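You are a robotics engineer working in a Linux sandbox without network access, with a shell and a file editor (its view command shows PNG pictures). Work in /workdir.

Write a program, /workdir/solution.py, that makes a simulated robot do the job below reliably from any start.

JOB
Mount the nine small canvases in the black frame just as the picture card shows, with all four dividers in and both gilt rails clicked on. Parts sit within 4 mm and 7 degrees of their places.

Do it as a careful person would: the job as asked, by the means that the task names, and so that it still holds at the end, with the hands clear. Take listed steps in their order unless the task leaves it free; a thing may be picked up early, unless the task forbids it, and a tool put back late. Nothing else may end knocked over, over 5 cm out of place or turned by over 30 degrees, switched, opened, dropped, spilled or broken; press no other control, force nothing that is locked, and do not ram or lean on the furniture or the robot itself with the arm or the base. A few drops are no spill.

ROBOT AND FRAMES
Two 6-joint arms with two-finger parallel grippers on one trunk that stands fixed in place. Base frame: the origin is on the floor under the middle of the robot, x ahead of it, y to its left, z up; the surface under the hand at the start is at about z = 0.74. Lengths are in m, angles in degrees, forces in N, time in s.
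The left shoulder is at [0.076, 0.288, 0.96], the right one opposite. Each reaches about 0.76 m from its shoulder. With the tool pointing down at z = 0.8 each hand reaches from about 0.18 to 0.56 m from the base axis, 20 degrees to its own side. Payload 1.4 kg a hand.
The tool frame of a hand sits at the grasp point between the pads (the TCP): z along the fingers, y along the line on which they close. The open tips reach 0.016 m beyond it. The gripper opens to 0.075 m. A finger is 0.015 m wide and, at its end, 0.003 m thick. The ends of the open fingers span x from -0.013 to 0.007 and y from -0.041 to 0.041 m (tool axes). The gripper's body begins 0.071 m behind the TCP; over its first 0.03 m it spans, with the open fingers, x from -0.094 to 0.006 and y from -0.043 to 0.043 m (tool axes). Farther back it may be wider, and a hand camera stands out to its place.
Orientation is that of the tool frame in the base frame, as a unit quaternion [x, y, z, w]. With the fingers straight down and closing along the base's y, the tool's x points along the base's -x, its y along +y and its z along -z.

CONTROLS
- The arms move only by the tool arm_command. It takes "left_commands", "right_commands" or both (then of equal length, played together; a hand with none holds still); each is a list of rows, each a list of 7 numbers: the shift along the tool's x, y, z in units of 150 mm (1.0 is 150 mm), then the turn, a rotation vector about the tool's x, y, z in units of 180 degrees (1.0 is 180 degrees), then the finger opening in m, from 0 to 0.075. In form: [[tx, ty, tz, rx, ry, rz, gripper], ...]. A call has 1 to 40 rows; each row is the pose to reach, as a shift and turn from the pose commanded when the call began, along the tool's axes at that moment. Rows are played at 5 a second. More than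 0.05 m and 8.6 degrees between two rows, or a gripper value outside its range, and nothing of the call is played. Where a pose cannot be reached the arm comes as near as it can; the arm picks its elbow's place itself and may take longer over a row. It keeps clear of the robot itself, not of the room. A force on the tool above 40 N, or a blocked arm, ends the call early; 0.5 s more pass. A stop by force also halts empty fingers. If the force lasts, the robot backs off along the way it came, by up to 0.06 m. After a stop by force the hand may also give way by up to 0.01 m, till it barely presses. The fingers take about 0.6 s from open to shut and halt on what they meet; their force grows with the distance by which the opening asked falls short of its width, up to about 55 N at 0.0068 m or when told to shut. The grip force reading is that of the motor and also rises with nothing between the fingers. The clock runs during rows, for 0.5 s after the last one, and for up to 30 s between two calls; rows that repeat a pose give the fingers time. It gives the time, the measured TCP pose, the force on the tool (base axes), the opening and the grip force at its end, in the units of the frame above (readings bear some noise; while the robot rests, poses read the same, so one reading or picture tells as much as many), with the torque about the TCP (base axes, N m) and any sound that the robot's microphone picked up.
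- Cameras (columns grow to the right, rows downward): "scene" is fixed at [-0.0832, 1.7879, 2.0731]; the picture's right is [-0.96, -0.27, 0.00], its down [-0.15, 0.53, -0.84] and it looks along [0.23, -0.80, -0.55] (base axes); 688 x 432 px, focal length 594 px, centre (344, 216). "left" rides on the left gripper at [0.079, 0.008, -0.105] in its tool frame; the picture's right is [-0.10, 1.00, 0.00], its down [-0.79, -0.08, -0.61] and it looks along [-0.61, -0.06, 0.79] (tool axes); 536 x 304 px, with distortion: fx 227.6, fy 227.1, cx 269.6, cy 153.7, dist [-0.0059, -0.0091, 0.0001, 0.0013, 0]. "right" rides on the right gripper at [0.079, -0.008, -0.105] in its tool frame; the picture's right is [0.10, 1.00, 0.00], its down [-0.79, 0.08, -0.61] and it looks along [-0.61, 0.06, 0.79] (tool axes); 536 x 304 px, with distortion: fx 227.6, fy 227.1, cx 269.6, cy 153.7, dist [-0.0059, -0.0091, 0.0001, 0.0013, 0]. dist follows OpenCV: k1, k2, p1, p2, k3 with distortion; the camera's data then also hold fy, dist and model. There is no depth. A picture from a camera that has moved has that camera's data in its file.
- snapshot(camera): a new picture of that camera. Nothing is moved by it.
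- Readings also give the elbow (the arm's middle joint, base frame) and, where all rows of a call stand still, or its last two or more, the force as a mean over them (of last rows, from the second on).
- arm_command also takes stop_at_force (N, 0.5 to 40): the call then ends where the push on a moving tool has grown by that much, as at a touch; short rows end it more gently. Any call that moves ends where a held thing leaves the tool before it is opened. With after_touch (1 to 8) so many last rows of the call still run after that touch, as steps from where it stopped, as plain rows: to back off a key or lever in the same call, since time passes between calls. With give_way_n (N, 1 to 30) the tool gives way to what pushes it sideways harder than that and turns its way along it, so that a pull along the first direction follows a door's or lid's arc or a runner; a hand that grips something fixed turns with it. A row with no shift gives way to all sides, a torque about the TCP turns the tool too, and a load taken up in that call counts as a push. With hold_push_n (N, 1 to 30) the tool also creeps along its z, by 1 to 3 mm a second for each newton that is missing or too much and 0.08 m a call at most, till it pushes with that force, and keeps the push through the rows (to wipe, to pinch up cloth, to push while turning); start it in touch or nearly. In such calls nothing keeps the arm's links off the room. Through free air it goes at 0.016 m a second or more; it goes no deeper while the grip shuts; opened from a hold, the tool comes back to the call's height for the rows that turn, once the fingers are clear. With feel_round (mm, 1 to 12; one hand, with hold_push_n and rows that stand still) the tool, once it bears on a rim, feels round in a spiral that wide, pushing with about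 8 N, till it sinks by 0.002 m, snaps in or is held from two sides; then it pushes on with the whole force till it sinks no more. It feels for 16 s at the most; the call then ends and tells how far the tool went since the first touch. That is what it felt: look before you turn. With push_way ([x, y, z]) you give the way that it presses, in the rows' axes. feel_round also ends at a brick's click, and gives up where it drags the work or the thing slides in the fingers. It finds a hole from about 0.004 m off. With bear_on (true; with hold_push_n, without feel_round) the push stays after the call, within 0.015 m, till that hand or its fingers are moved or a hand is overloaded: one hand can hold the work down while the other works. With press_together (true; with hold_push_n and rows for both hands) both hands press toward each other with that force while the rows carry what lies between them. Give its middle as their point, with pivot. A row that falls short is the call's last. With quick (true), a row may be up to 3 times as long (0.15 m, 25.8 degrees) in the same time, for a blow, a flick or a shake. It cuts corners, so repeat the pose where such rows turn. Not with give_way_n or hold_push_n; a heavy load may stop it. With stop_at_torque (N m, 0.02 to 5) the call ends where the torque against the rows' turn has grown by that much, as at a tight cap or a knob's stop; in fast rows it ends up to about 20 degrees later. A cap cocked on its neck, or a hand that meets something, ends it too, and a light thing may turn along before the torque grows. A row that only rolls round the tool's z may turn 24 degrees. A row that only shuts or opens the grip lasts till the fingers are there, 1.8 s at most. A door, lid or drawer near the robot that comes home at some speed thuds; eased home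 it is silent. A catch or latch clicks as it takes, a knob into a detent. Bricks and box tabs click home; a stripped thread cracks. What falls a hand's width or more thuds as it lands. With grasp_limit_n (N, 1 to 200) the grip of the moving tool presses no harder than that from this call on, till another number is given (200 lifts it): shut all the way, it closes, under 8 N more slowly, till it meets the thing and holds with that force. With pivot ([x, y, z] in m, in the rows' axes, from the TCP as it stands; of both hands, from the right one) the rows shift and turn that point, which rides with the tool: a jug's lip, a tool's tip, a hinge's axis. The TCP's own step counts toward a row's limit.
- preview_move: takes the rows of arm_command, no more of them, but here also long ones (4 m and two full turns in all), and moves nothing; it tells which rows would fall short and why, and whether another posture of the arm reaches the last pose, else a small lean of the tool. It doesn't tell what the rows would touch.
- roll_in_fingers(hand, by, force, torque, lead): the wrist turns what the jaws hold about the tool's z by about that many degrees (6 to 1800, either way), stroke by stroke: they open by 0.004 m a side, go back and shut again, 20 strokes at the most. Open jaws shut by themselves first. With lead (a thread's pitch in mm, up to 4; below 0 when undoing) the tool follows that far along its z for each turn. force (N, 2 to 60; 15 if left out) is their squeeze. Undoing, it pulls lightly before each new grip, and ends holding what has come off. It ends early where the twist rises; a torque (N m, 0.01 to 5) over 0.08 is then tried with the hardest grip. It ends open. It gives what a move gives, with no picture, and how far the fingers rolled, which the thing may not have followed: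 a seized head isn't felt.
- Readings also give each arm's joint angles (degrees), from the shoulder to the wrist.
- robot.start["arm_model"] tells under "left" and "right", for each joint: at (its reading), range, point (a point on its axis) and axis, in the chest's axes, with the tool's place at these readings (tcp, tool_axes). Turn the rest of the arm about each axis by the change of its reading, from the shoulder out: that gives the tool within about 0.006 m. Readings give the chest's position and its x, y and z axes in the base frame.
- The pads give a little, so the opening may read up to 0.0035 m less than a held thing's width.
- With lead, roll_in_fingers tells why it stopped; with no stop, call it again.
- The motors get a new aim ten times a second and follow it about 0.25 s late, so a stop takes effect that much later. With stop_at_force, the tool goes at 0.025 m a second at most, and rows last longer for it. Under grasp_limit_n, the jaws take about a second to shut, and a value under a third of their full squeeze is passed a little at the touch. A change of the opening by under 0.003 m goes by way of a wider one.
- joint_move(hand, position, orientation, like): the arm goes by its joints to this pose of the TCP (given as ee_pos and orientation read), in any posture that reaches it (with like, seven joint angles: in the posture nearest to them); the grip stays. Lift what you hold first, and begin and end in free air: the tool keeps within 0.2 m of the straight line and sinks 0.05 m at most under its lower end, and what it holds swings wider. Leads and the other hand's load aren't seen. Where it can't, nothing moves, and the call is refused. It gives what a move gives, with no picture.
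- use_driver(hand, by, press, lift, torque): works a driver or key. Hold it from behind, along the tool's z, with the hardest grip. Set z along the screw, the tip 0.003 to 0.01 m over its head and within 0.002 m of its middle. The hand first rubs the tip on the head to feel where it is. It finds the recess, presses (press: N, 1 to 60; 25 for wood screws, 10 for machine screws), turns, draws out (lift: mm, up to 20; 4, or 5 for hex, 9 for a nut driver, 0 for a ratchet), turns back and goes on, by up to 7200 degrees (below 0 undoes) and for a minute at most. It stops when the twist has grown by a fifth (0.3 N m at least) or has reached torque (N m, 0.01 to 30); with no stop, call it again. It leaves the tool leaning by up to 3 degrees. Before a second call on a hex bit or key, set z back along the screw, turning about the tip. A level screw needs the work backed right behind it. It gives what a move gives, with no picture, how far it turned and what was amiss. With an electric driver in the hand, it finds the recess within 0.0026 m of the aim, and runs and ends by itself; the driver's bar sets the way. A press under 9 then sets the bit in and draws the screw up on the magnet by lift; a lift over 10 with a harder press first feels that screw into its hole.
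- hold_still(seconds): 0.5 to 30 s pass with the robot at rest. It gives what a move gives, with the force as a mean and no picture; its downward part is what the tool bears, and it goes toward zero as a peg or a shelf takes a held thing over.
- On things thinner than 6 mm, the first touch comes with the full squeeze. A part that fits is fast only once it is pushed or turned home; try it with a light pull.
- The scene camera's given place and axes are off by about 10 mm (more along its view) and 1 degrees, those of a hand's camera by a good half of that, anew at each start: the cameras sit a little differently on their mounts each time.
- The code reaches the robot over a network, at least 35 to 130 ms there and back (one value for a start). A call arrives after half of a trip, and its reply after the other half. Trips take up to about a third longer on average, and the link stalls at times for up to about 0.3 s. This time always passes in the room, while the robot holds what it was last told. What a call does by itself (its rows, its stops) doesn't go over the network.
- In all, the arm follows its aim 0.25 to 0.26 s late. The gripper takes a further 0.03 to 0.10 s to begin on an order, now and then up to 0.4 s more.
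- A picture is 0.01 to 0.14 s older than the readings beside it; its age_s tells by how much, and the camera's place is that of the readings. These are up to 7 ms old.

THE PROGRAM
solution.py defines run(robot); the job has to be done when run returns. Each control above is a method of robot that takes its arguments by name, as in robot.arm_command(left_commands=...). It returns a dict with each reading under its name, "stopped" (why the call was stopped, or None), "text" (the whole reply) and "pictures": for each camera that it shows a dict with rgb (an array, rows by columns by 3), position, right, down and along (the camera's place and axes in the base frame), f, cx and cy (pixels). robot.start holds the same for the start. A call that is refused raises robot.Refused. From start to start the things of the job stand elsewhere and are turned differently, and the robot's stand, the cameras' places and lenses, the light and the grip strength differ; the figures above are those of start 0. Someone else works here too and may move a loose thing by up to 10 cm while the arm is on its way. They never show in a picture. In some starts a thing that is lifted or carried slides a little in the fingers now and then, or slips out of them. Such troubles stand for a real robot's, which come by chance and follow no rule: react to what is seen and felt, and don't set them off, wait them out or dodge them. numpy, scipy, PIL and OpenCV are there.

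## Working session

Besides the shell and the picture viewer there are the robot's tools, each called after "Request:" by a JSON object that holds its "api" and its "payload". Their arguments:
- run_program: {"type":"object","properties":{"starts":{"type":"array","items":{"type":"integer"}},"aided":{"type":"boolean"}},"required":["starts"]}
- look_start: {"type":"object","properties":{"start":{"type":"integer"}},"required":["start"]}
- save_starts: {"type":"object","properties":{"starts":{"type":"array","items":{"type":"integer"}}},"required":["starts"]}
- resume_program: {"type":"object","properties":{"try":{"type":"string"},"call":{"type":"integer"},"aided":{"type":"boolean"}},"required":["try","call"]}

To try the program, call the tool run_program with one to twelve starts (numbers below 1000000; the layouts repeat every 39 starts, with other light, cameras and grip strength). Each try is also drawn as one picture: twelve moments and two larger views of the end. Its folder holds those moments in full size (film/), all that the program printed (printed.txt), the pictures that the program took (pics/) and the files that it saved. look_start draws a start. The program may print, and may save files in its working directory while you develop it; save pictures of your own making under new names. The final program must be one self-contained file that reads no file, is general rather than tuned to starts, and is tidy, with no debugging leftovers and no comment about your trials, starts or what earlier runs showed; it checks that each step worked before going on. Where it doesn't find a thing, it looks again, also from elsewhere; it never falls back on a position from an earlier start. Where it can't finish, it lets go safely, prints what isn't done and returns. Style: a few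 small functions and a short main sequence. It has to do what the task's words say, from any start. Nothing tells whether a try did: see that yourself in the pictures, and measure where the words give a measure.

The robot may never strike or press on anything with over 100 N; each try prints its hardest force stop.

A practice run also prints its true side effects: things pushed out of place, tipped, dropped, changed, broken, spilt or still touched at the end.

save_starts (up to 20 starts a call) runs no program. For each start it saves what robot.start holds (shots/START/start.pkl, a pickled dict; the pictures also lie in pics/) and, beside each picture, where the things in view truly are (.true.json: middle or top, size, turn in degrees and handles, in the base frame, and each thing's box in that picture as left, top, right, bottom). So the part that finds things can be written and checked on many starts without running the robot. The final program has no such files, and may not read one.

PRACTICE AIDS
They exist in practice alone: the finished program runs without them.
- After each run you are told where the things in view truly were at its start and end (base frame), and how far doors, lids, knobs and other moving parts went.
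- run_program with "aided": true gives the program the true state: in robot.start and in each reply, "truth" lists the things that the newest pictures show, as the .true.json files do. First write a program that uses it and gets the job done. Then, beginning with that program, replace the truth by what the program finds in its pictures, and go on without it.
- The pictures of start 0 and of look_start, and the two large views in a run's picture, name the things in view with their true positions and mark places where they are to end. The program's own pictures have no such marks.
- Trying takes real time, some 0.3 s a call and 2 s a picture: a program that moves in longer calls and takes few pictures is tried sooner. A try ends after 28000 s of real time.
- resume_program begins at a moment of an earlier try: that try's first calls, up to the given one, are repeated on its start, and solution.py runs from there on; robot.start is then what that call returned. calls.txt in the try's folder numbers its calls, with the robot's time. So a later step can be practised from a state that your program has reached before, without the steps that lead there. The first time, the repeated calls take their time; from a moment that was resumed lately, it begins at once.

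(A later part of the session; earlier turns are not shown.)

View /workdir/v/a.png

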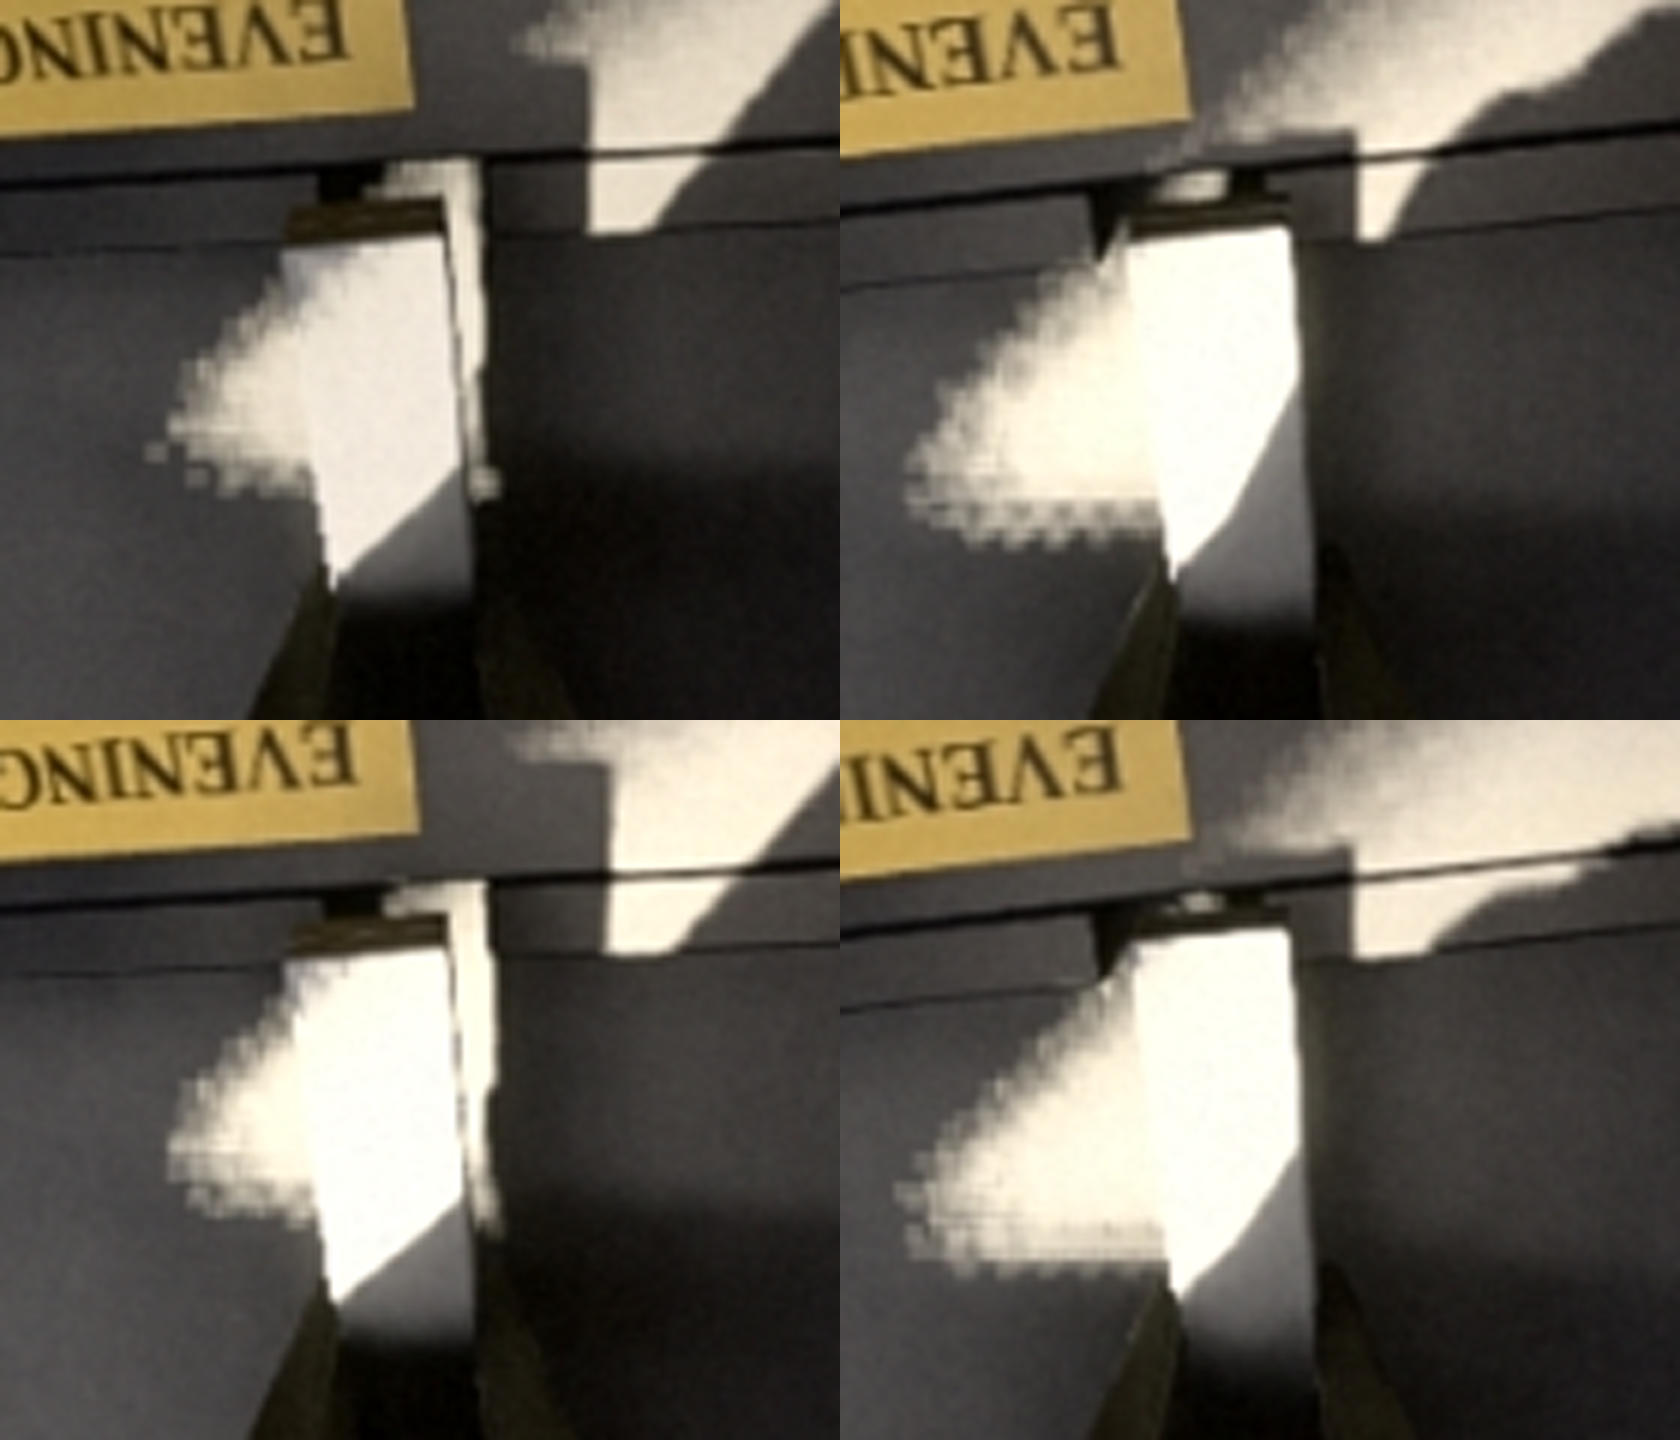

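```bash
cd /workdir && wc -l src/* && cat src/10_base.py src/20_shapes.py
```

```text
  150 src/10_base.py
  111 src/20_shapes.py
  162 src/30_view.py
  245 src/35_find.py
  254 src/40_arm.py
   87 src/45_plan.py
  266 src/50_bench.py
  492 src/60_job.py
 1767 total
"""Mounts nine canvases, four dividers and two gilt rails in the black frame.

The hand cameras find every part by fitting a box model to its edges. Each part is lined up
with its place by sight while it is held, set down, and looked at again before the next one.
"""
import collections
import contextlib
import itertools
import re

import cv2
import numpy as np
from scipy.optimize import least_squares, linear_sum_assignment
from scipy.spatial.transform import Rotation

BENCH, REST_HEIGHT = 0.74, 0.012


class Trouble(Exception):
    """A step did not work."""


class Lost(Exception):
    """Something is not found, however it is looked for."""


# ---------------------------------------------------------------- poses (4 x 4, metres, degrees)

def pose(rotation=np.eye(3), at=(0, 0, 0)):
    result = np.eye(4)
    result[:3, :3], result[:3, 3] = rotation, at
    return result


def shift(x, y, z):
    return pose(at=(x, y, z))


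def turn(x, y, z):
    return pose(cv2.Rodrigues(np.radians([float(x), y, z]))[0])


def flat(x, y, z, yaw):
    return shift(x, y, z) @ turn(0, 0, yaw)


def inverse(T):
    return pose(T[:3, :3].T, -T[:3, :3].T @ T[:3, 3])


def apply(T, points):
    return points @ T[:3, :3].T + T[:3, 3]


def carried(poses, points):
    """The points as each one of a stack of poses carries them."""
    return np.einsum('...ij,kj->...ki', poses[..., :3, :3], points) + poses[..., None, :3, 3]


def to_vector(T):
    return np.r_[T[:3, 3], Rotation.from_matrix(T[:3, :3]).as_rotvec(degrees=True)]


def from_vector(v):
    return shift(*v[:3]) @ turn(*v[3:])


def yaw_of(T):
    return np.degrees(np.arctan2(-T[0, 1], T[1, 1]))


def tilt_of(T):
    return np.degrees(np.arccos(np.clip(T[2, 2], -1, 1)))


def levelled(T, z):
    return flat(T[0, 3], T[1, 3], z, yaw_of(T))


def distance(A, B):
    return np.linalg.norm(A[:2, 3] - B[:2, 3])


def unit(v):
    return v / (np.linalg.norm(v, axis=-1, keepdims=True) + 1e-12)


def hand_at(x, y, z, yaw=0.0, lean=0.0):
    """The fingers point down and lean forward, the camera is behind them; yaw 0 faces ahead."""
    return flat(x, y, z, yaw) @ turn(0, 180 - lean, 0)


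# ---------------------------------------------------------------- arm kinematics

SHOULDER_OUT, UPPER_ARM, FOREARM, WRIST = 0.02, 0.264, (0.245, 0.06), 0.074
TCP_FROM_WRIST = (0.044, 0.0, 0.1663)
LIMITS = np.array([[-120, 120], [-80, 112], [20, 170], [-82, 83], [-80, 80], [-112, 112]])


def forward(base, q):
    """The TCP's pose at the joint angles q: swing, shoulder, elbow, pitch, side, roll."""
    return (flat(*base, q[0]) @ shift(SHOULDER_OUT, 0, 0) @ turn(0, q[1], 0)
            @ shift(0, 0, UPPER_ARM) @ turn(0, q[2] - 90, 0) @ shift(FOREARM[0], 0, FOREARM[1])
            @ turn(0, q[3] - 90, 0) @ shift(0, 0, -WRIST) @ turn(q[4], 0, 0) @ turn(0, 0, q[5])
            @ turn(0, 180, 0) @ shift(*TCP_FROM_WRIST))


def joints(base, T):
    """The joint angles for a pose or a stack of poses; the elbow reads -90 beyond reach."""
    x_axis, z_axis = T[..., :3, 0], T[..., :3, 2]
    wrist = T[..., :3, 3] - T[..., :3, :3] @ TCP_FROM_WRIST - base
    swing = np.arctan2(wrist[..., 1], wrist[..., 0])
    c, s = np.cos(swing), np.sin(swing)
    side = np.arcsin(np.clip(c * z_axis[..., 1] - s * z_axis[..., 0], -1, 1))
    lean = np.arctan2(c * z_axis[..., 0] + s * z_axis[..., 1], -z_axis[..., 2])
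    ahead = np.stack([c * np.cos(lean), s * np.cos(lean), np.sin(lean)], -1)
    roll = np.arctan2(-np.sum(x_axis * np.cross(ahead, z_axis), -1), -np.sum(x_axis * ahead, -1))
    out = np.hypot(wrist[..., 0], wrist[..., 1]) - SHOULDER_OUT - WRIST * np.sin(lean)
    up = wrist[..., 2] + WRIST * np.cos(lean)
    length = np.hypot(*FOREARM)
    cosine = (out ** 2 + up ** 2 - UPPER_ARM ** 2 - length ** 2) / (2 * UPPER_ARM * length)
    bend = np.arccos(np.clip(cosine, -1, 1))
    shoulder = np.arctan2(out, up) - np.arctan2(length * np.sin(bend),
                                                UPPER_ARM + length * np.cos(bend))
    elbow = np.where(cosine > 1, -np.pi / 2, bend + np.arctan2(FOREARM[1], FOREARM[0]))
    pitch = np.pi - lean - shoulder - elbow
    return np.degrees(np.stack([swing, shoulder, elbow, pitch, side, roll], -1))


def margin(base, T, offsets):
    """Degrees that are left to the nearest joint limit; below zero out of reach."""
    q = joints(base, T) - offsets
    return np.minimum(q - LIMITS[:, 0], LIMITS[:, 1] - q).min(-1)


def room_to_trunk(T):
    """Roughly how far a hand is from the robot's own body."""
    points = carried(T, np.array([(0.051, 0, -0.064), (-0.022, 0, -0.037), (-0.03, 0, -0.164)]))
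    x, y, z = np.moveaxis(points, -1, 0)
    beside = np.hypot(np.maximum(np.abs(y) - 0.466, 0), np.maximum(np.abs(z - 0.865) - 0.088, 0))
    room = np.hypot(np.maximum(x - 0.281, 0), beside) + 0.3 * np.minimum(x - 0.281, 0)
    return (room + [0.047, 0.018, 0.013]).min(-1)


def room_to_card(card, points, taper=50):
    """Roughly how far a set of points is from the leaning picture card. A small taper keeps
    them off the space beside it too."""
    x, y, z = np.moveaxis(apply(inverse(card), points), -1, 0)
    before = 0.5 * z - 0.866 * (y + 0.08)
    return np.maximum(before + taper * np.maximum(np.abs(x - 0.056) - 0.225, 0), z - 0.27).min(-1)


# ---------------------------------------------------------------- the things, as boxes

class Shape:
    """A body of boxes (x0, x1, y0, y1, z0, z1 in mm, colour), with points along its edges.
    Loose boxes hide what is behind them but give no edges."""

    def __init__(self, name, boxes, step=0.002, ground=(130, 132, 135), loose=()):
        self.name, self.ground = name, np.array(ground, float)
        self.boxes = np.array([np.sort(np.reshape(b[:6], (3, 2))).T for b in [*boxes, *loose]]) / 1000
        self.colours = np.array([b[6] for b in [*boxes, *loose]], float)
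        self.half = self.boxes[:, 1, :2].max(0)
        self.height = self.boxes[:, 1, 2].max()
        points, axes = [], []
        for (low, high), axis, u, v in itertools.product(self.boxes[:len(boxes)], range(3), (0, 1), (0, 1)):
            count = int((high - low)[axis] / step + 0.5)
            points += [low + np.roll([(k + 0.5) / count, u, v], axis) * (high - low)
                       for k in range(count)]
            axes += [axis] * count
        points, axes, eye = np.array(points), np.array(axes), np.eye(3)
        filled = 0
        for u, v in itertools.product((-2e-5, 2e-5), repeat=2):
            near = (points + u * eye[(axes + 1) % 3] + v * eye[(axes + 2) % 3])[:, None]
            filled += ((near > self.boxes[:, 0]) & (near < self.boxes[:, 1])).all(2).any(1)
        self.points, self.tangents = points[filled % 2 == 1], eye[axes[filled % 2 == 1]]

    def boxes_at(self, T):
        """The boxes of the body where it lies square at a pose."""
        return [(*np.ravel(1000 * apply(T, box).T), colour) for box, colour in zip(self.boxes, self.colours)]

    def hit(self, origin, rays):
        """Where each ray first meets the body (as a multiple of the ray) and the colour there."""
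        slopes = (1 / np.where(np.abs(rays) < 1e-9, 1e-9, rays)).astype(np.float32)[:, None]
        boxes = (self.boxes - origin).astype(np.float32)
        first, second = boxes[:, 0] * slopes, boxes[:, 1] * slopes
        entries = np.minimum(first, second)
        enter, leave = entries.max(2), np.maximum(first, second).min(2)
        reach = np.where((enter <= leave) & (enter > 0), enter, np.inf)
        rows, box = np.arange(len(rays)), reach.argmin(1)
        colour = self.colours[box]
        shade = np.where(colour.max(1) < 70, 0.25, 0.55)
        light = np.where(entries[rows, box].argmax(1) == 2, 1, shade)
        return reach[rows, box], colour * light[:, None]


BLACK, BACKING, SHADE = (50, 50, 54), (90, 90, 94), (85, 85, 85)
GREY, WHITE, GOLD = (145, 145, 150), (205, 203, 192), (190, 155, 45)


def between_notches(end, width):
    return (-end, -33 - width / 2), (-33 + width / 2, 33 - width / 2), (33 + width / 2, end)


def frame_boxes():
    boxes = [(-92.5, 92.5, -92.5, 92.5, 0, 6, BACKING), (-35.3, 35.3, -118.3, -103.8, 16, 16.3, GOLD)]
    for s in (1, -1):
        boxes += [(-122, 122, s * 99.5, s * 122, 0, 16, BLACK),
                  (s * 105.5, s * 122, -99.5, 99.5, 0, 16, BLACK),
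                  (-105.5, 105.5, s * 92.5, s * 99.5, 0, 6, BLACK),
                  (s * 92.5, s * 105.5, -92.5, 92.5, 0, 11, BLACK)]
        boxes += [(a, b, s * 92.5, s * 99.5, 6, 16, BLACK) for a, b in between_notches(105.5, 15)]
        boxes += [(s * 92.5, s * 105.5, a, b, 11, 16, BLACK) for a, b in between_notches(92.5, 15)]
    return boxes


def canvas(name, colour, *strokes):
    """A canvas with its motif: strokes of (colour, width or 0 to fill, x, y, ...) in mm."""
    shape = Shape(name + ' canvas', [(-25, 25, -25, 25, 0, 22, colour)])
    motif = np.full((200, 200, 3), colour, np.uint8)
    for paint, width, *corners in strokes:
        corners = np.int32(4 * np.reshape(corners, (-1, 2)))
        if width:
            cv2.polylines(motif, [np.r_[corners, corners[-1:]]], False, paint, int(4 * width))
        else:
            cv2.fillPoly(motif, [corners], paint)
    shape.motif = cv2.GaussianBlur(cv2.resize(np.float32(motif), (25, 25), interpolation=cv2.INTER_AREA),
                                   (0, 0), 0.6)
    return shape


FRAME = Shape('frame', frame_boxes(), 0.004)
SHORT = Shape('grey divider', [(-6.8, 6.8, -98, 98, 0, 5, GREY)]
              + [(-6.8, 6.8, a, b, 5, 10, GREY) for a, b in between_notches(98, 16.4)], ground=SHADE)
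LONG = Shape('white divider', [(-6.9, 6.9, -104, 104, 5, 10, WHITE)]
             + [(-6.9, 6.9, a, b, 0, 5, WHITE) for a, b in between_notches(91.5, 16)], ground=(115,) * 3)
RAIL = Shape('gilt rail', [(-8.7, 8.7, -100, 100, 0, 14, GOLD)])
DIVIDERS, BARS = (SHORT, LONG), (SHORT, LONG, RAIL)

SNOW, DARK, PURPLE, TEAL = (240, 235, 225), (70, 35, 20), (95, 50, 146), (15, 152, 153)
YELLOW, ORANGE, GREEN, RED = (232, 190, 45), (235, 110, 45), (54, 152, 38), (208, 43, 34)
CANVASES = (
    canvas('moon', PURPLE, (SNOW, 23, 18, 16.5), (PURPLE, 20, 24.5, 13), (SNOW, 4, 40, 9),
           (SNOW, 4, 43.5, 24), (SNOW, 0, 18, 50, 23.5, 43, 29, 50)),
    canvas('cloud', (224, 122, 160), (SNOW, 13, 11, 21, 39, 21), (SNOW, 21, 25, 16.5),
           (YELLOW, 78, 28.5, 82)),
    canvas('bird', (245, 130, 37), (DARK, 2.2, 4, 8.5, 10, 9, 13.5, 14, 17, 9, 23, 8.5),
           (DARK, 2.2, 24, 16, 30, 16.5, 33.5, 21.5, 37, 16.5, 43, 16),
           ((120, 35, 30), 0, 19, 50, 24.5, 44, 30.5, 50)),
    canvas('mountain', (27, 86, 172), (SNOW, 0, 6, 0, 42.5, 0, 34.5, 13, 27, 4.5, 18, 15),
           (TEAL, 15, 0, 50, 50, 50)),
    canvas('sun', YELLOW, (ORANGE, 25, 26.5, 39.5), (ORANGE, 2, 26.5, 7, 26.5, 22),
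           (ORANGE, 2, 11, 12, 18, 24.5), (ORANGE, 2, 42, 12, 35, 24.5), (ORANGE, 2, 2, 25, 12, 31),
           (ORANGE, 2, 50, 26, 41, 31), (GREEN, 0, 0, 46, 29, 39, 50, 41.5, 50, 50, 0, 50)),
    canvas('barn', RED, (SNOW, 0, 15, 28, 34, 28, 34, 50, 15, 50), (RED, 1.5, 15, 28, 34, 51),
           (RED, 1.5, 34, 28, 15, 51)),
    canvas('lake', TEAL, (SNOW, 0, 23.5, 5.5, 23.5, 30, 39, 30),
           (DARK, 0, 10.5, 31.5, 40.5, 31.5, 35, 40.5, 16.5, 40.5)),
    canvas('tree', GREEN, (DARK, 5, 25, 35, 25, 44), ((20, 70, 30), 0, 25, 3.5, 12, 35, 38.5, 35)),
    canvas('field', (126, 78, 41),
           *(((215, 165, 90), 1.8, 25 + 4.8 * k, 0, 25 + 14.2 * k, 50) for k in np.arange(-2.5, 3))))
```

```bash
cd /workdir && cat src/30_view.py src/35_find.py
```

```text
# ---------------------------------------------------------------- pictures

FINGER_OUTLINE = np.array([(-50.2, 2.3, -35.9), (-7.3, -0.2, 12.4), (4.9, 0.5, 15.9), (6.4, 2.6, 14),
                           (6.1, 7.6, -12.4), (6.4, 23, -50.2), (11.7, 19.8, -60.9)]) / 1000
FINGER_ROOT = np.array([(6, 0, -60), (-60, 0, -60), (6, 0, 15)]) / 1000


def sample(image, pixels):
    flat_pixels = pixels.astype(np.float32).reshape(len(pixels), -1, 2)
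    values = cv2.remap(image, flat_pixels, None, cv2.INTER_LINEAR, borderMode=cv2.BORDER_REPLICATE)
    return values.reshape(pixels.shape[:-1] + image.shape[2:])


def balanced(rgb):
    """The picture without its colour cast."""
    pixels = cv2.blur(rgb, (5, 5))[:220:4, ::4].reshape(-1, 3) + 1
    level = pixels.mean(1)
    grey = (np.ptp(pixels, axis=1) < 0.35 * level) & (level > 40) & (level < 200)
    return rgb / np.median(pixels[grey] / level[grey, None], 0).astype(np.float32) if grey.any() else rgb


def find_edges(image, pixels, normals, contrast, search):
    """The offset along each normal to the best step of the given colour, and its strength."""
    steps = np.arange(-search - 1.5, search + 1.6, 0.5)
    line = pixels[:, None] + steps[None, :, None] * normals[:, None]
    along = normals[:, None, ::-1] * [1, -1]
    profile = np.mean([sample(image, line + a * along) for a in (-1.5, 0, 1.5)], 0)
    profile = np.einsum('nsc,nc->ns', profile, unit(contrast))
    slope, steps = profile[:, 4:] - profile[:, :-4], steps[3:-3]
    before, here, after = slope[:, :-2], slope[:, 1:-1], slope[:, 2:]
    strength = np.where((here >= before) & (here > after), np.maximum(here, 0), 0)
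    best = (np.sqrt(strength) * np.exp(-0.5 * (steps / search) ** 2)).argmax(1)
    a, b, c, strength = (v[np.arange(len(best)), best] for v in (before, here, after, strength))
    return steps[best] + 0.25 * (a - c) / np.minimum(a - 2 * b + c, -1e-6) * (strength > 0), strength


class View:
    """A hand camera's picture, with the camera's pose in the base frame."""

    def __init__(self, picture, hand, mount, gap):
        self.picture, self.hand, self.camera, self.gap = picture, hand, hand @ mount, gap
        self.rgb = balanced(picture['rgb'].astype(np.float32))
        self.sharp, self.soft = (cv2.GaussianBlur(self.rgb, (0, 0), s) for s in (0.7, 1.3))
        hidden = np.zeros(self.rgb.shape[:2], np.uint8)
        hidden[228:, 60:-60] = 1
        for side in (1, -1):
            finger = (np.r_[FINGER_OUTLINE, FINGER_ROOT] + [0, gap / 2, 0]) * [1, side, 1]
            cv2.fillConvexPoly(hidden, cv2.convexHull(np.int32(self.pixels(apply(hand, finger)))), 1)
        self.clear = 1 - cv2.dilate(hidden, np.ones((9, 9), np.uint8))
        self.clear[:3], self.clear[-3:], self.clear[:, :3], self.clear[:, -3:] = 0, 0, 0, 0

    def project(self, points):
        """Pixels of points in the camera's own frame; those behind it land far outside."""
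        lens = self.picture
        k1, k2, p1, p2 = lens['dist'][:4]
        ahead = points[..., 2] > 0.02
        x, y = (np.where(ahead, points[..., k] / np.maximum(points[..., 2], 0.02), 9) for k in (0, 1))
        r2 = np.minimum(x * x + y * y, 3)
        k = 1 + k1 * r2 + k2 * r2 * r2
        return np.stack([(x * k + 2 * p1 * x * y + p2 * (r2 + 2 * x * x)) * lens['f'] + lens['cx'],
                         (y * k + 2 * p2 * x * y + p1 * (r2 + 2 * y * y)) * lens['fy'] + lens['cy']], -1)

    def pixels(self, points):
        return self.project(apply(inverse(self.camera), points))

    def shows(self, pixels):
        return sample(self.clear, pixels) > 0

    def flattened(self, image, plane, cells, pitch):
        """The image as it lies on a plane, seen from above, and where that is in view."""
        steps = (np.arange(cells) - (cells - 1) / 2) * pitch
        x, y = np.meshgrid(steps, -steps)
        pixels = self.pixels(apply(plane, np.stack([x, y, 0 * x], -1)))
        return sample(image, pixels), self.shows(pixels)

    def on_plane(self, pixels, z):
        """The points at height z that are seen at these pixels."""
        lens = self.picture
        matrix = np.array([[lens['f'], 0, lens['cx']], [0, lens['fy'], lens['cy']], [0, 0, 1]])
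        rays = cv2.undistortPoints(np.reshape(pixels, (-1, 1, 2)).astype(float), matrix,
                                   np.array(lens['dist'], float))[:, 0]
        rays = np.c_[rays, np.ones(len(rays))] @ self.camera[:3, :3].T
        return self.camera[:3, 3] + rays * (z - self.camera[2, 3]) / np.minimum(rays[:, 2:], -1e-3)

    def cast(self, scene, rays):
        """Depth and colour that the bodies of a scene, (shape, pose), give along camera rays."""
        depth, colour = np.full(len(rays), np.inf), np.tile(scene[0][0].ground, (len(rays), 1))
        for shape, T in scene:
            camera = inverse(T) @ self.camera
            reach, surface = shape.hit(camera[:3, 3], rays @ camera[:3, :3].T)
            nearer = reach < depth
            depth[nearer], colour[nearer] = reach[nearer], surface[nearer]
        return depth, colour

    def edges(self, shape, T, others):
        """The edge points that should show: points, their normals in the picture, the step."""
        scene, local = [(shape, T), *others], inverse(self.camera) @ T
        points = apply(local, shape.points)
        keep = np.flatnonzero(self.shows(self.project(points)))
        keep = keep[self.cast(scene, points[keep])[0] > 0.998]
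        points = points[keep]
        along = unit(self.project(points + 1e-4 * shape.tangents[keep] @ local[:3, :3].T)
                     - self.project(points))
        normals = along[:, ::-1] * [1, -1]
        pixel = np.c_[normals, np.zeros(len(keep))] / self.picture['f']
        rays = np.concatenate([points / points[:, 2:] + s * pixel for s in (-2, -0.3, 0.3, 2)])
        a, b, c, d = self.cast(scene, rays)[1].reshape(4, -1, 3)
        step = np.linalg.norm(c - b, axis=1)
        clean = (step > 20) & (np.linalg.norm([a - b, d - c], axis=2).max(0) < 0.35 * step)
        return shape.points[keep[clean]], normals[clean], (c - b)[clean]

    def fit(self, shape, guess, spread, others=(), searches=(12, 8, 5, 3, 2)):
        """Moves a shape onto its edges in the picture. The spread (m, degrees, own axes) tells
        how far the guess may be off. Gives the pose and the share of edge points that agree."""
        T, swell = guess, 0.0
        prior = np.diag(np.r_[spread[:3], np.radians(spread[3:]), 0.05 if shape in BARS else 1e-5] ** -2.0)
        for search in searches:
            points, normals, contrast = self.edges(shape, T, others)
            if len(points) < 12:
                return T, 0.0
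            pixels = self.pixels(apply(T, points))
            offsets, strength = find_edges(self.sharp if search < 8 else self.soft,
                                           pixels, normals, contrast, search)
            found, trust = pixels + offsets[:, None] * normals, np.minimum(strength / 25, 1) ** 2
            for round_ in range(5):
                local = inverse(self.camera) @ T
                seen = apply(local, points * [1 + swell, 1, 1])
                error = np.sum((found - self.project(seen)) * normals, 1)
                pull = np.c_[normals, -np.sum(normals * seen[:, :2], 1) / seen[:, 2]]
                pull = self.picture['f'] * pull / seen[:, 2:] @ local[:3, :3]
                jacobian = np.c_[pull, np.cross(points, pull), pull[:, 0] * points[:, 0]]
                scale = max(search / (2 + round_), 0.5)
                weighted = jacobian.T * trust / (1 + (error / scale) ** 2) ** 2 / scale ** 2
                back = to_vector(inverse(T) @ guess)
                step = np.linalg.solve(weighted @ jacobian + prior, weighted @ error
                                       + prior @ np.r_[back[:3], np.radians(back[3:]), -swell])
                T, swell = T @ from_vector(np.r_[step[:3], np.degrees(step[3:6])]), swell + step[6]
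        return T, float(np.mean(trust * (np.abs(error) < 1)))

    def slide(self, shape, T, reach, play, others=()):
        """Slides a bar along itself to where its ends and notches show best; gives how well."""
        offsets, scores = np.arange(-reach, reach + 1e-6, 0.0007), []
        marks = shape.points[(shape.tangents[:, 0] == 1) & (np.abs(shape.points[:, 0]) < 0.0045)
                             & (shape.points[:, 2] > 0.004)]
        scene, back = [(shape, T), *others], inverse(self.camera)
        for line in marks.reshape(-1, np.sum((marks[:, 1:] == marks[0, 1:]).all(1)), 3):
            middle = apply(back @ T, line.mean(0))
            along = (back @ T)[:3, 1] * 0.0004
            depth, colour = self.cast(scene, np.array([middle, middle - along, middle + along]))
            if depth[0] < 0.997 or np.linalg.norm(colour[2] - colour[1]) < 20:
                continue
            pixels = self.pixels(apply(T, line + offsets[:, None, None] * [0, 1, 0]))
            across = unit(pixels[-1] - pixels[0])
            before, after = (sample(self.sharp, pixels + s * across) for s in (-1, 1))
            step = (after - before) @ unit(colour[2] - colour[1]) / ((after + before).mean(2) + 40)
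            scores.append(np.where(self.shows(pixels).all(1), np.tanh(np.median(step, 1) / 0.2), 0.15))
        scores = np.array(scores or [0 * offsets])
        total = (cv2.dilate(scores, np.ones((1, 2 * int(play / 0.0007) + 1))) * 0.9 + scores * 0.1).mean(0)
        best = np.argmax(total - 0.05 * (offsets / reach) ** 2)
        return T @ shift(0, offsets[best], 0), total[best]


# ---------------------------------------------------------------- finding things

Sighting = collections.namedtuple('Sighting', 'quality shape pose eye')


def peaks(score, apart, least, most):
    """The highest local maxima as (score, row, column)."""
    rows, columns = np.nonzero((score >= cv2.dilate(score, np.ones(apart, np.uint8))) & (score > least))
    found = []
    for value, row, column in sorted(zip(score[rows, columns], rows, columns), reverse=True):
        if all(abs(row - r) > apart[0] / 2 or abs(column - c) > apart[1] / 2 for _, r, c in found):
            found.append((value, row, column))
            if len(found) == most:
                break
    return found


def on_map(plane, cells, pitch, row, column):
    return plane @ shift((column - (cells - 1) / 2) * pitch, ((cells - 1) / 2 - row) * pitch, 0)


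def sweep(view, feature, plane, reach, pitch, yaws, rate, apart):
    """Turns a top view through the yaws and gives the poses that are rated best, best first."""
    cells = int(2 * reach / pitch)
    top, shown = view.flattened(feature, plane, cells, pitch)
    top, found = np.where(shown, top, np.nan).astype(np.float32), []
    for yaw in yaws:
        matrix = cv2.getRotationMatrix2D(((cells - 1) / 2,) * 2, -float(yaw), 1)
        score = rate(cv2.warpAffine(top, matrix, (cells, cells), borderValue=np.nan))
        found += [(value, on_map(plane @ turn(0, 0, yaw), cells, pitch, row, column))
                  for value, row, column in peaks(score, apart, 0.4, 8)]
    return [T for _, T in sorted(found, key=lambda item: -item[0])]


def find_frame(view, body, around, slack):
    """The frame's pose and how well it fits; slack is how far the camera's pose may be off."""
    def rate(top):
        total = 0
        for axis, side in itertools.product((0, 1), (1, -1)):
            step = np.roll(top, 2 * side, axis) - np.roll(top, -2 * side, axis)
            step = np.nan_to_num(np.clip(step / 0.5, 0, 1), nan=0.2)
            step = cv2.blur(cv2.dilate(step, np.ones((5, 1) if axis == 0 else (1, 5))),
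                            (56, 1) if axis == 0 else (1, 56))
            total = total + np.roll(step, 30 * side, axis) / 4
        return total

    tried, best = [], (None, 0.0)
    for T in sweep(view, np.log(view.soft.max(2) + 15), flat(*around[:2], BENCH + 0.012, 0), 0.4, 0.004,
                   range(0, 90, 4), rate, (15, 15)):
        if len(tried) < 4 and best[1] < 0.6 and all(distance(T, other) > 0.03 for other in tried):
            tried.append(T)
            spread = slack * np.array([0.03, 0.03, 0.03, 8, 8, 8])
            T, _ = view.fit(body, levelled(T, BENCH), spread, searches=(20, 20, 14, 14, 10, 6, 4))
            for yaw in (0, 90, 180, 270):
                turned, quality = view.fit(body, T @ turn(0, 0, yaw), spread, searches=(4, 3, 2))
                if quality > best[1] and shows_plate(view, turned):
                    best = turned, quality
    return best


def shows_plate(view, frame):
    """Whether the title plate is where this pose of the frame has it."""
    line = np.linspace((-0.03, -0.111, 0.016), (0.03, -0.111, 0.016), 12)
    plate, beside = (view.pixels(apply(frame, line + (x, 0, 0))) for x in (0, 0.07))
    tint = [sample(view.soft, pixels) @ [0.5, 0.5, -1] for pixels in (plate, beside)]
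    return np.mean((tint[0] > tint[1] + 15) & view.shows(plate)) > 0.4


def support(view, T):
    """The height that a divider lies at: its wooden rest shows beside it."""
    line = np.linspace((0, -0.045, 0), (0, 0.045, 0), 12)
    colours = np.array([sample(view.soft, view.pixels(apply(levelled(T, BENCH + 0.004), line + (x, 0, 0))))
                        for x in (-0.022, 0.022)])
    wood = (colours[..., 0] - colours[..., 2] > 0.2 * colours[..., 0] + 3).mean(1)
    return BENCH + REST_HEIGHT * (wood.max() > 0.6)


def fit_bar(view, shape, guess, reach, others=()):
    """Fits a bar across, then along itself; gives its pose and the share of edges that agree."""
    T, _ = view.fit(shape, guess, (0.01, 0.001, 0.0005, 0.3, 0.3, 4), others, (12, 8, 5, 3))
    T, _ = view.slide(shape, T, reach, 0.0015 if shape is SHORT else 0.0035, others)
    return view.fit(shape, T, (0.003, 0.003, 0.002, 0.3, 0.3, 1), others, (4, 3, 2))


def rate_bar(view, shape, T, sides):
    """A quality from a bar's sides, its ends and notches, and its colour."""
    ends = view.slide(shape, T, 0.003, 0.0015)[1]
    line = view.pixels(apply(T, np.linspace((0, -0.094, shape.height), (0, 0.094, shape.height), 30)))
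    colours, shown = sample(view.sharp, line), view.shows(line)
    tinted = colours @ [0.5, 0.5, -1] > 0.17 * colours.max(1)
    golden = tinted & (np.abs(colours[:, 1] / (colours[:, 0] + 1) - 0.88) < 0.2)
    right = shown & (golden if shape is RAIL else ~tinted)
    if shape is LONG:
        around, in_view = view.flattened(view.soft.min(2), T, 24, 0.01)
        right &= colours.min(1) > min(1.2 * np.percentile(around[in_view | ~in_view.any()], 60),
                                      0.9 * around.max())
    if right.sum() < max(15, 0.85 * shown.sum()) or ends < 0.33:
        return 0.0
    return sides * (0.5 + 0.5 * right.mean()) * min(0.6 + 0.6 * ends, 1)


def divider_kind(view, T):
    """Grey or white, from close by: only a grey one has its notches on top, as dark steps."""
    line = view.pixels(apply(T, np.linspace((0, -0.065, 0.01), (0, 0.065, 0.01), 261)))
    level, shown = np.log(sample(view.sharp.mean(2), line) + 10), view.shows(line)
    dips = (np.minimum(level[:-20], level[20:]) - level[10:-10])[shown[:-20] & shown[20:]]
    say('    dip %.2f shown %.2f' % (dips.max(initial=0), shown.mean()))  # DEV
    return SHORT if dips.max(initial=0) > 0.35 else LONG if shown.mean() > 0.8 else None


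def find_bars(view, shapes, around, reach, heights):
    """Sightings of the dividers or of the rails near a point. Heights gives what else than the
    bench or the rest a bar may lie on."""
    red, green, blue = view.sharp.transpose(2, 0, 1)
    if RAIL in shapes:
        feature, beside = (2 * green - red - blue) / (view.sharp.mean(2) + 30) * 1.5, 10
    else:
        feature, beside = np.log(view.sharp.min(2) + 15), 6

    def rate(top):
        middle = np.minimum(np.roll(top, 1, 1), np.roll(top, -1, 1))
        ridge = middle - np.maximum(np.roll(top, beside, 1), np.roll(top, -beside, 1))
        return cv2.blur(np.nan_to_num(np.clip(ridge / 0.2, 0, 1), nan=0.1), (3, 96))

    tried, found, eye = [], [], view.camera[:3, 3]
    for T in sweep(view, feature, flat(*around[:2], BENCH + 0.018, 0), reach + 0.1, 0.002,
                   range(0, 180, 3), rate, (61, 11)):
        if len(tried) < 8 and not any((abs(inverse(other) @ T)[:2, 3] < (0.02, 0.15)).all() for other in tried):
            tried.append(T)
            likely = BENCH if RAIL in shapes else support(view, T)
            for z, shape in itertools.product((likely, *heights(T)), shapes):
                guess = sighted(eye, T, z + shape.height) @ shift(0, 0, -shape.height)
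                fitted, sides = fit_bar(view, shape, guess, 0.06)
                weight = 1.15 if z == likely > BENCH else 1 - 3 * (z - BENCH)
                found.append(Sighting(weight * rate_bar(view, shape, fitted, sides), shape, fitted, eye))
    return found


def sighted(eye, T, z):
    """The level pose at height z on the line of sight to T."""
    return flat(*(eye + (T[:3, 3] - eye) * (z - eye[2]) / (T[2, 3] - eye[2])), yaw_of(T))


def match_motif(view, shape, top, slack, scale=1.0):
    """How well a canvas's motif shows on a plane near its origin, and where."""
    cells, pitch = 23 + 2 * slack, 0.002 * scale
    patch, shown = view.flattened(view.sharp, top, 2 * cells, pitch / 2)
    patch, shown = cv2.resize(patch, (cells, cells), interpolation=cv2.INTER_AREA), shown[::2, ::2]
    motif = shape.motif[1:-1, 1:-1]
    score = (cv2.matchTemplate(patch, motif, cv2.TM_CCOEFF_NORMED)
             - 4 * (1 - cv2.matchTemplate(patch, motif, cv2.TM_CCORR_NORMED)))
    score -= 3 * (1 - cv2.matchTemplate(np.float32(shown), np.ones((23, 23), np.float32), cv2.TM_CCORR) / 529)
    row, column = np.unravel_index(score.argmax(), score.shape)
    return score[row, column], on_map(top, len(score), pitch, row, column)


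def motif_turns(view, shape, T):
    """How well the motif shows on a canvas at a pose, and at its three quarter turns."""
    return np.array([match_motif(view, shape, T @ flat(0, 0, shape.height, 90 * k), 1)[0] for k in range(4)])


def find_canvas(view, shape, around, reach, heights):
    """Sightings of a canvas near a point; a patch that only has its colour and size is a weak one."""
    plane, cells = flat(*around[:2], BENCH + 0.017, 0), int(2 * reach / 0.005) + 10
    top, shown = view.flattened(view.soft, plane, cells, 0.005)
    tint, wanted = top - top.mean(2, keepdims=True), shape.colours[0] - shape.colours[0].mean()
    alike = (unit(tint) @ unit(wanted) > 0.93) & (np.ptp(top, axis=2) > 0.25 * top.max(2) + 5) & shown
    share = cv2.blur(np.float32(alike), (10, 10)) - 0.5 * cv2.blur(np.float32(alike), (22, 22))
    found, eye = [], view.camera[:3, 3]
    for likeness, row, column in peaks(share, (11, 11), 0.3, 4):
        patch = on_map(plane, cells, 0.005, row, column)
        found.append(Sighting(0.4 * likeness, shape, levelled(patch, BENCH), eye))
        for z in (BENCH, *heights(patch)):
            T = sighted(eye, patch, z + 0.017) @ shift(0, 0, 0.005)
            score, T = max((match_motif(view, shape, T @ turn(0, 0, yaw), 9) for yaw in range(0, 360, 8)),
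                           key=lambda match: match[0])
            if score > 0.25:
                T, edges = view.fit(shape, T @ shift(0, 0, -0.022), (0.005, 0.005, 0.002, 0.5, 0.5, 8),
                                    searches=(5, 3, 2))
                motif = match_motif(view, shape, T @ shift(0, 0, 0.022), 1)[0]
                quality = max(min(edges + 0.2, motif) * (0.9 + 0.1 * edges), 0.6 * edges * (motif > 0.2))
                found.append(Sighting(quality * (1 - z + BENCH), shape, T, eye))
    return found


CARD_SCALE = 1.065
CELLS = [(0.066 * column, -0.066 * row) for row in (-1, 0, 1) for column in (-1, 0, 1)]


def on_card(card):
    """The plane of the card's drawing, from the pose of the point under its middle."""
    return card @ shift(0, 0, 0.138) @ turn(60, 0, 0)


def find_card(views):
    """Where the card's drawing stands: coloured tiles, white dividers, gold rails, black frame."""
    marks = [[(x + d, y + d) for x, y in CELLS for d in (-0.017, 0.017)],
             [(x, y) for x in (-0.08, 0, 0.08) for y in (-0.033, 0.033)] + [(-0.13, 0), (0, -0.133)],
             [(x, y) for x in (-0.107, 0.107) for y in (-0.085, 0, 0.085)] + [(0, -0.111)],
             [(x, y) for x in (-0.1, -0.06, 0.06, 0.1) for y in (-0.111, 0.111)]]
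    marks = [apply(on_card(pose()), CARD_SCALE * np.c_[m, np.zeros(len(m))]) for m in marks]
    maps = []
    for view in views:
        top, level = view.soft.max(2), np.median(view.soft.max(2)[view.clear > 0])
        vivid = np.ptp(view.soft, axis=2) > 0.35 * top + 5
        kinds = (vivid, ~vivid & (top > level), vivid & (view.soft @ [-1, 2, -1] > 0.2 * top), top < 0.55 * level)
        maps.append([cv2.blur(np.float32(kind) - 0.5, (5, 5)) * view.clear for kind in kinds])

    def best(xs, ys, yaws):
        spots = np.array([(x, y, BENCH) for x in xs for y in ys])
        scores = [sum(sample(image, view.pixels(spots[:, None] + apply(turn(0, 0, yaw), points))).sum(1)
                      for view, images in zip(views, maps) for image, points in zip(images, marks))
                  for yaw in yaws]
        k, spot = np.unravel_index(np.argmax(scores), np.shape(scores))
        return *spots[spot, :2], yaws[k]

    x, y, yaw = best(np.arange(0.55, 1.0, 0.018), np.arange(-0.35, 0.45, 0.015), np.arange(-120, -59, 10))
    steps = np.arange(-4, 5)
    x, y, yaw = best(x + 0.005 * steps, y + 0.004 * steps, yaw + 2.5 * steps)
    return flat(x, y, BENCH, yaw)


def read_card(views, card):
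    """The canvases in the order of the cells, or None where the card is not read surely."""
    scores = np.array([[max(match_motif(view, shape, on_card(card) @ shift(CARD_SCALE * x, CARD_SCALE * y, 0),
                                        10, 1.1)[0] for view in views)
                        for shape in CANVASES] for x, y in CELLS])
    cells, shapes = linear_sum_assignment(scores, maximize=True)
    say('card', scores[cells, shapes], np.sort(scores, 1)[:, -2])  # DEV
    rivals = scores[cells, shapes][:, None] + scores[cells, shapes] - scores[:, shapes] - scores[:, shapes].T
    sure = (scores[cells, shapes] > 0.5).sum() >= 8 and rivals[~np.eye(9, dtype=bool)].min() > 0.15
    return [CANVASES[k] for k in shapes] if sure else None


def find_bench_edge(views):
    """How far ahead the grey bench begins."""
    grey, seen = 0, 0
    for view in views:
        top, shown = view.flattened(view.soft, flat(0.3, 0, BENCH, -90), 120, 0.005)
        level = np.median(view.soft.max(2)[view.clear > 0])
        grey = grey + (shown & (np.ptp(top, axis=2) < 0.25 * top.max(2)) & (top.max(2) > 0.5 * min(level, 150))).sum(1)
        seen = seen + shown.sum(1)
    return 0.6 - 0.005 * (np.argmax(np.cumsum(grey - 0.3 * seen)) + 1)
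```

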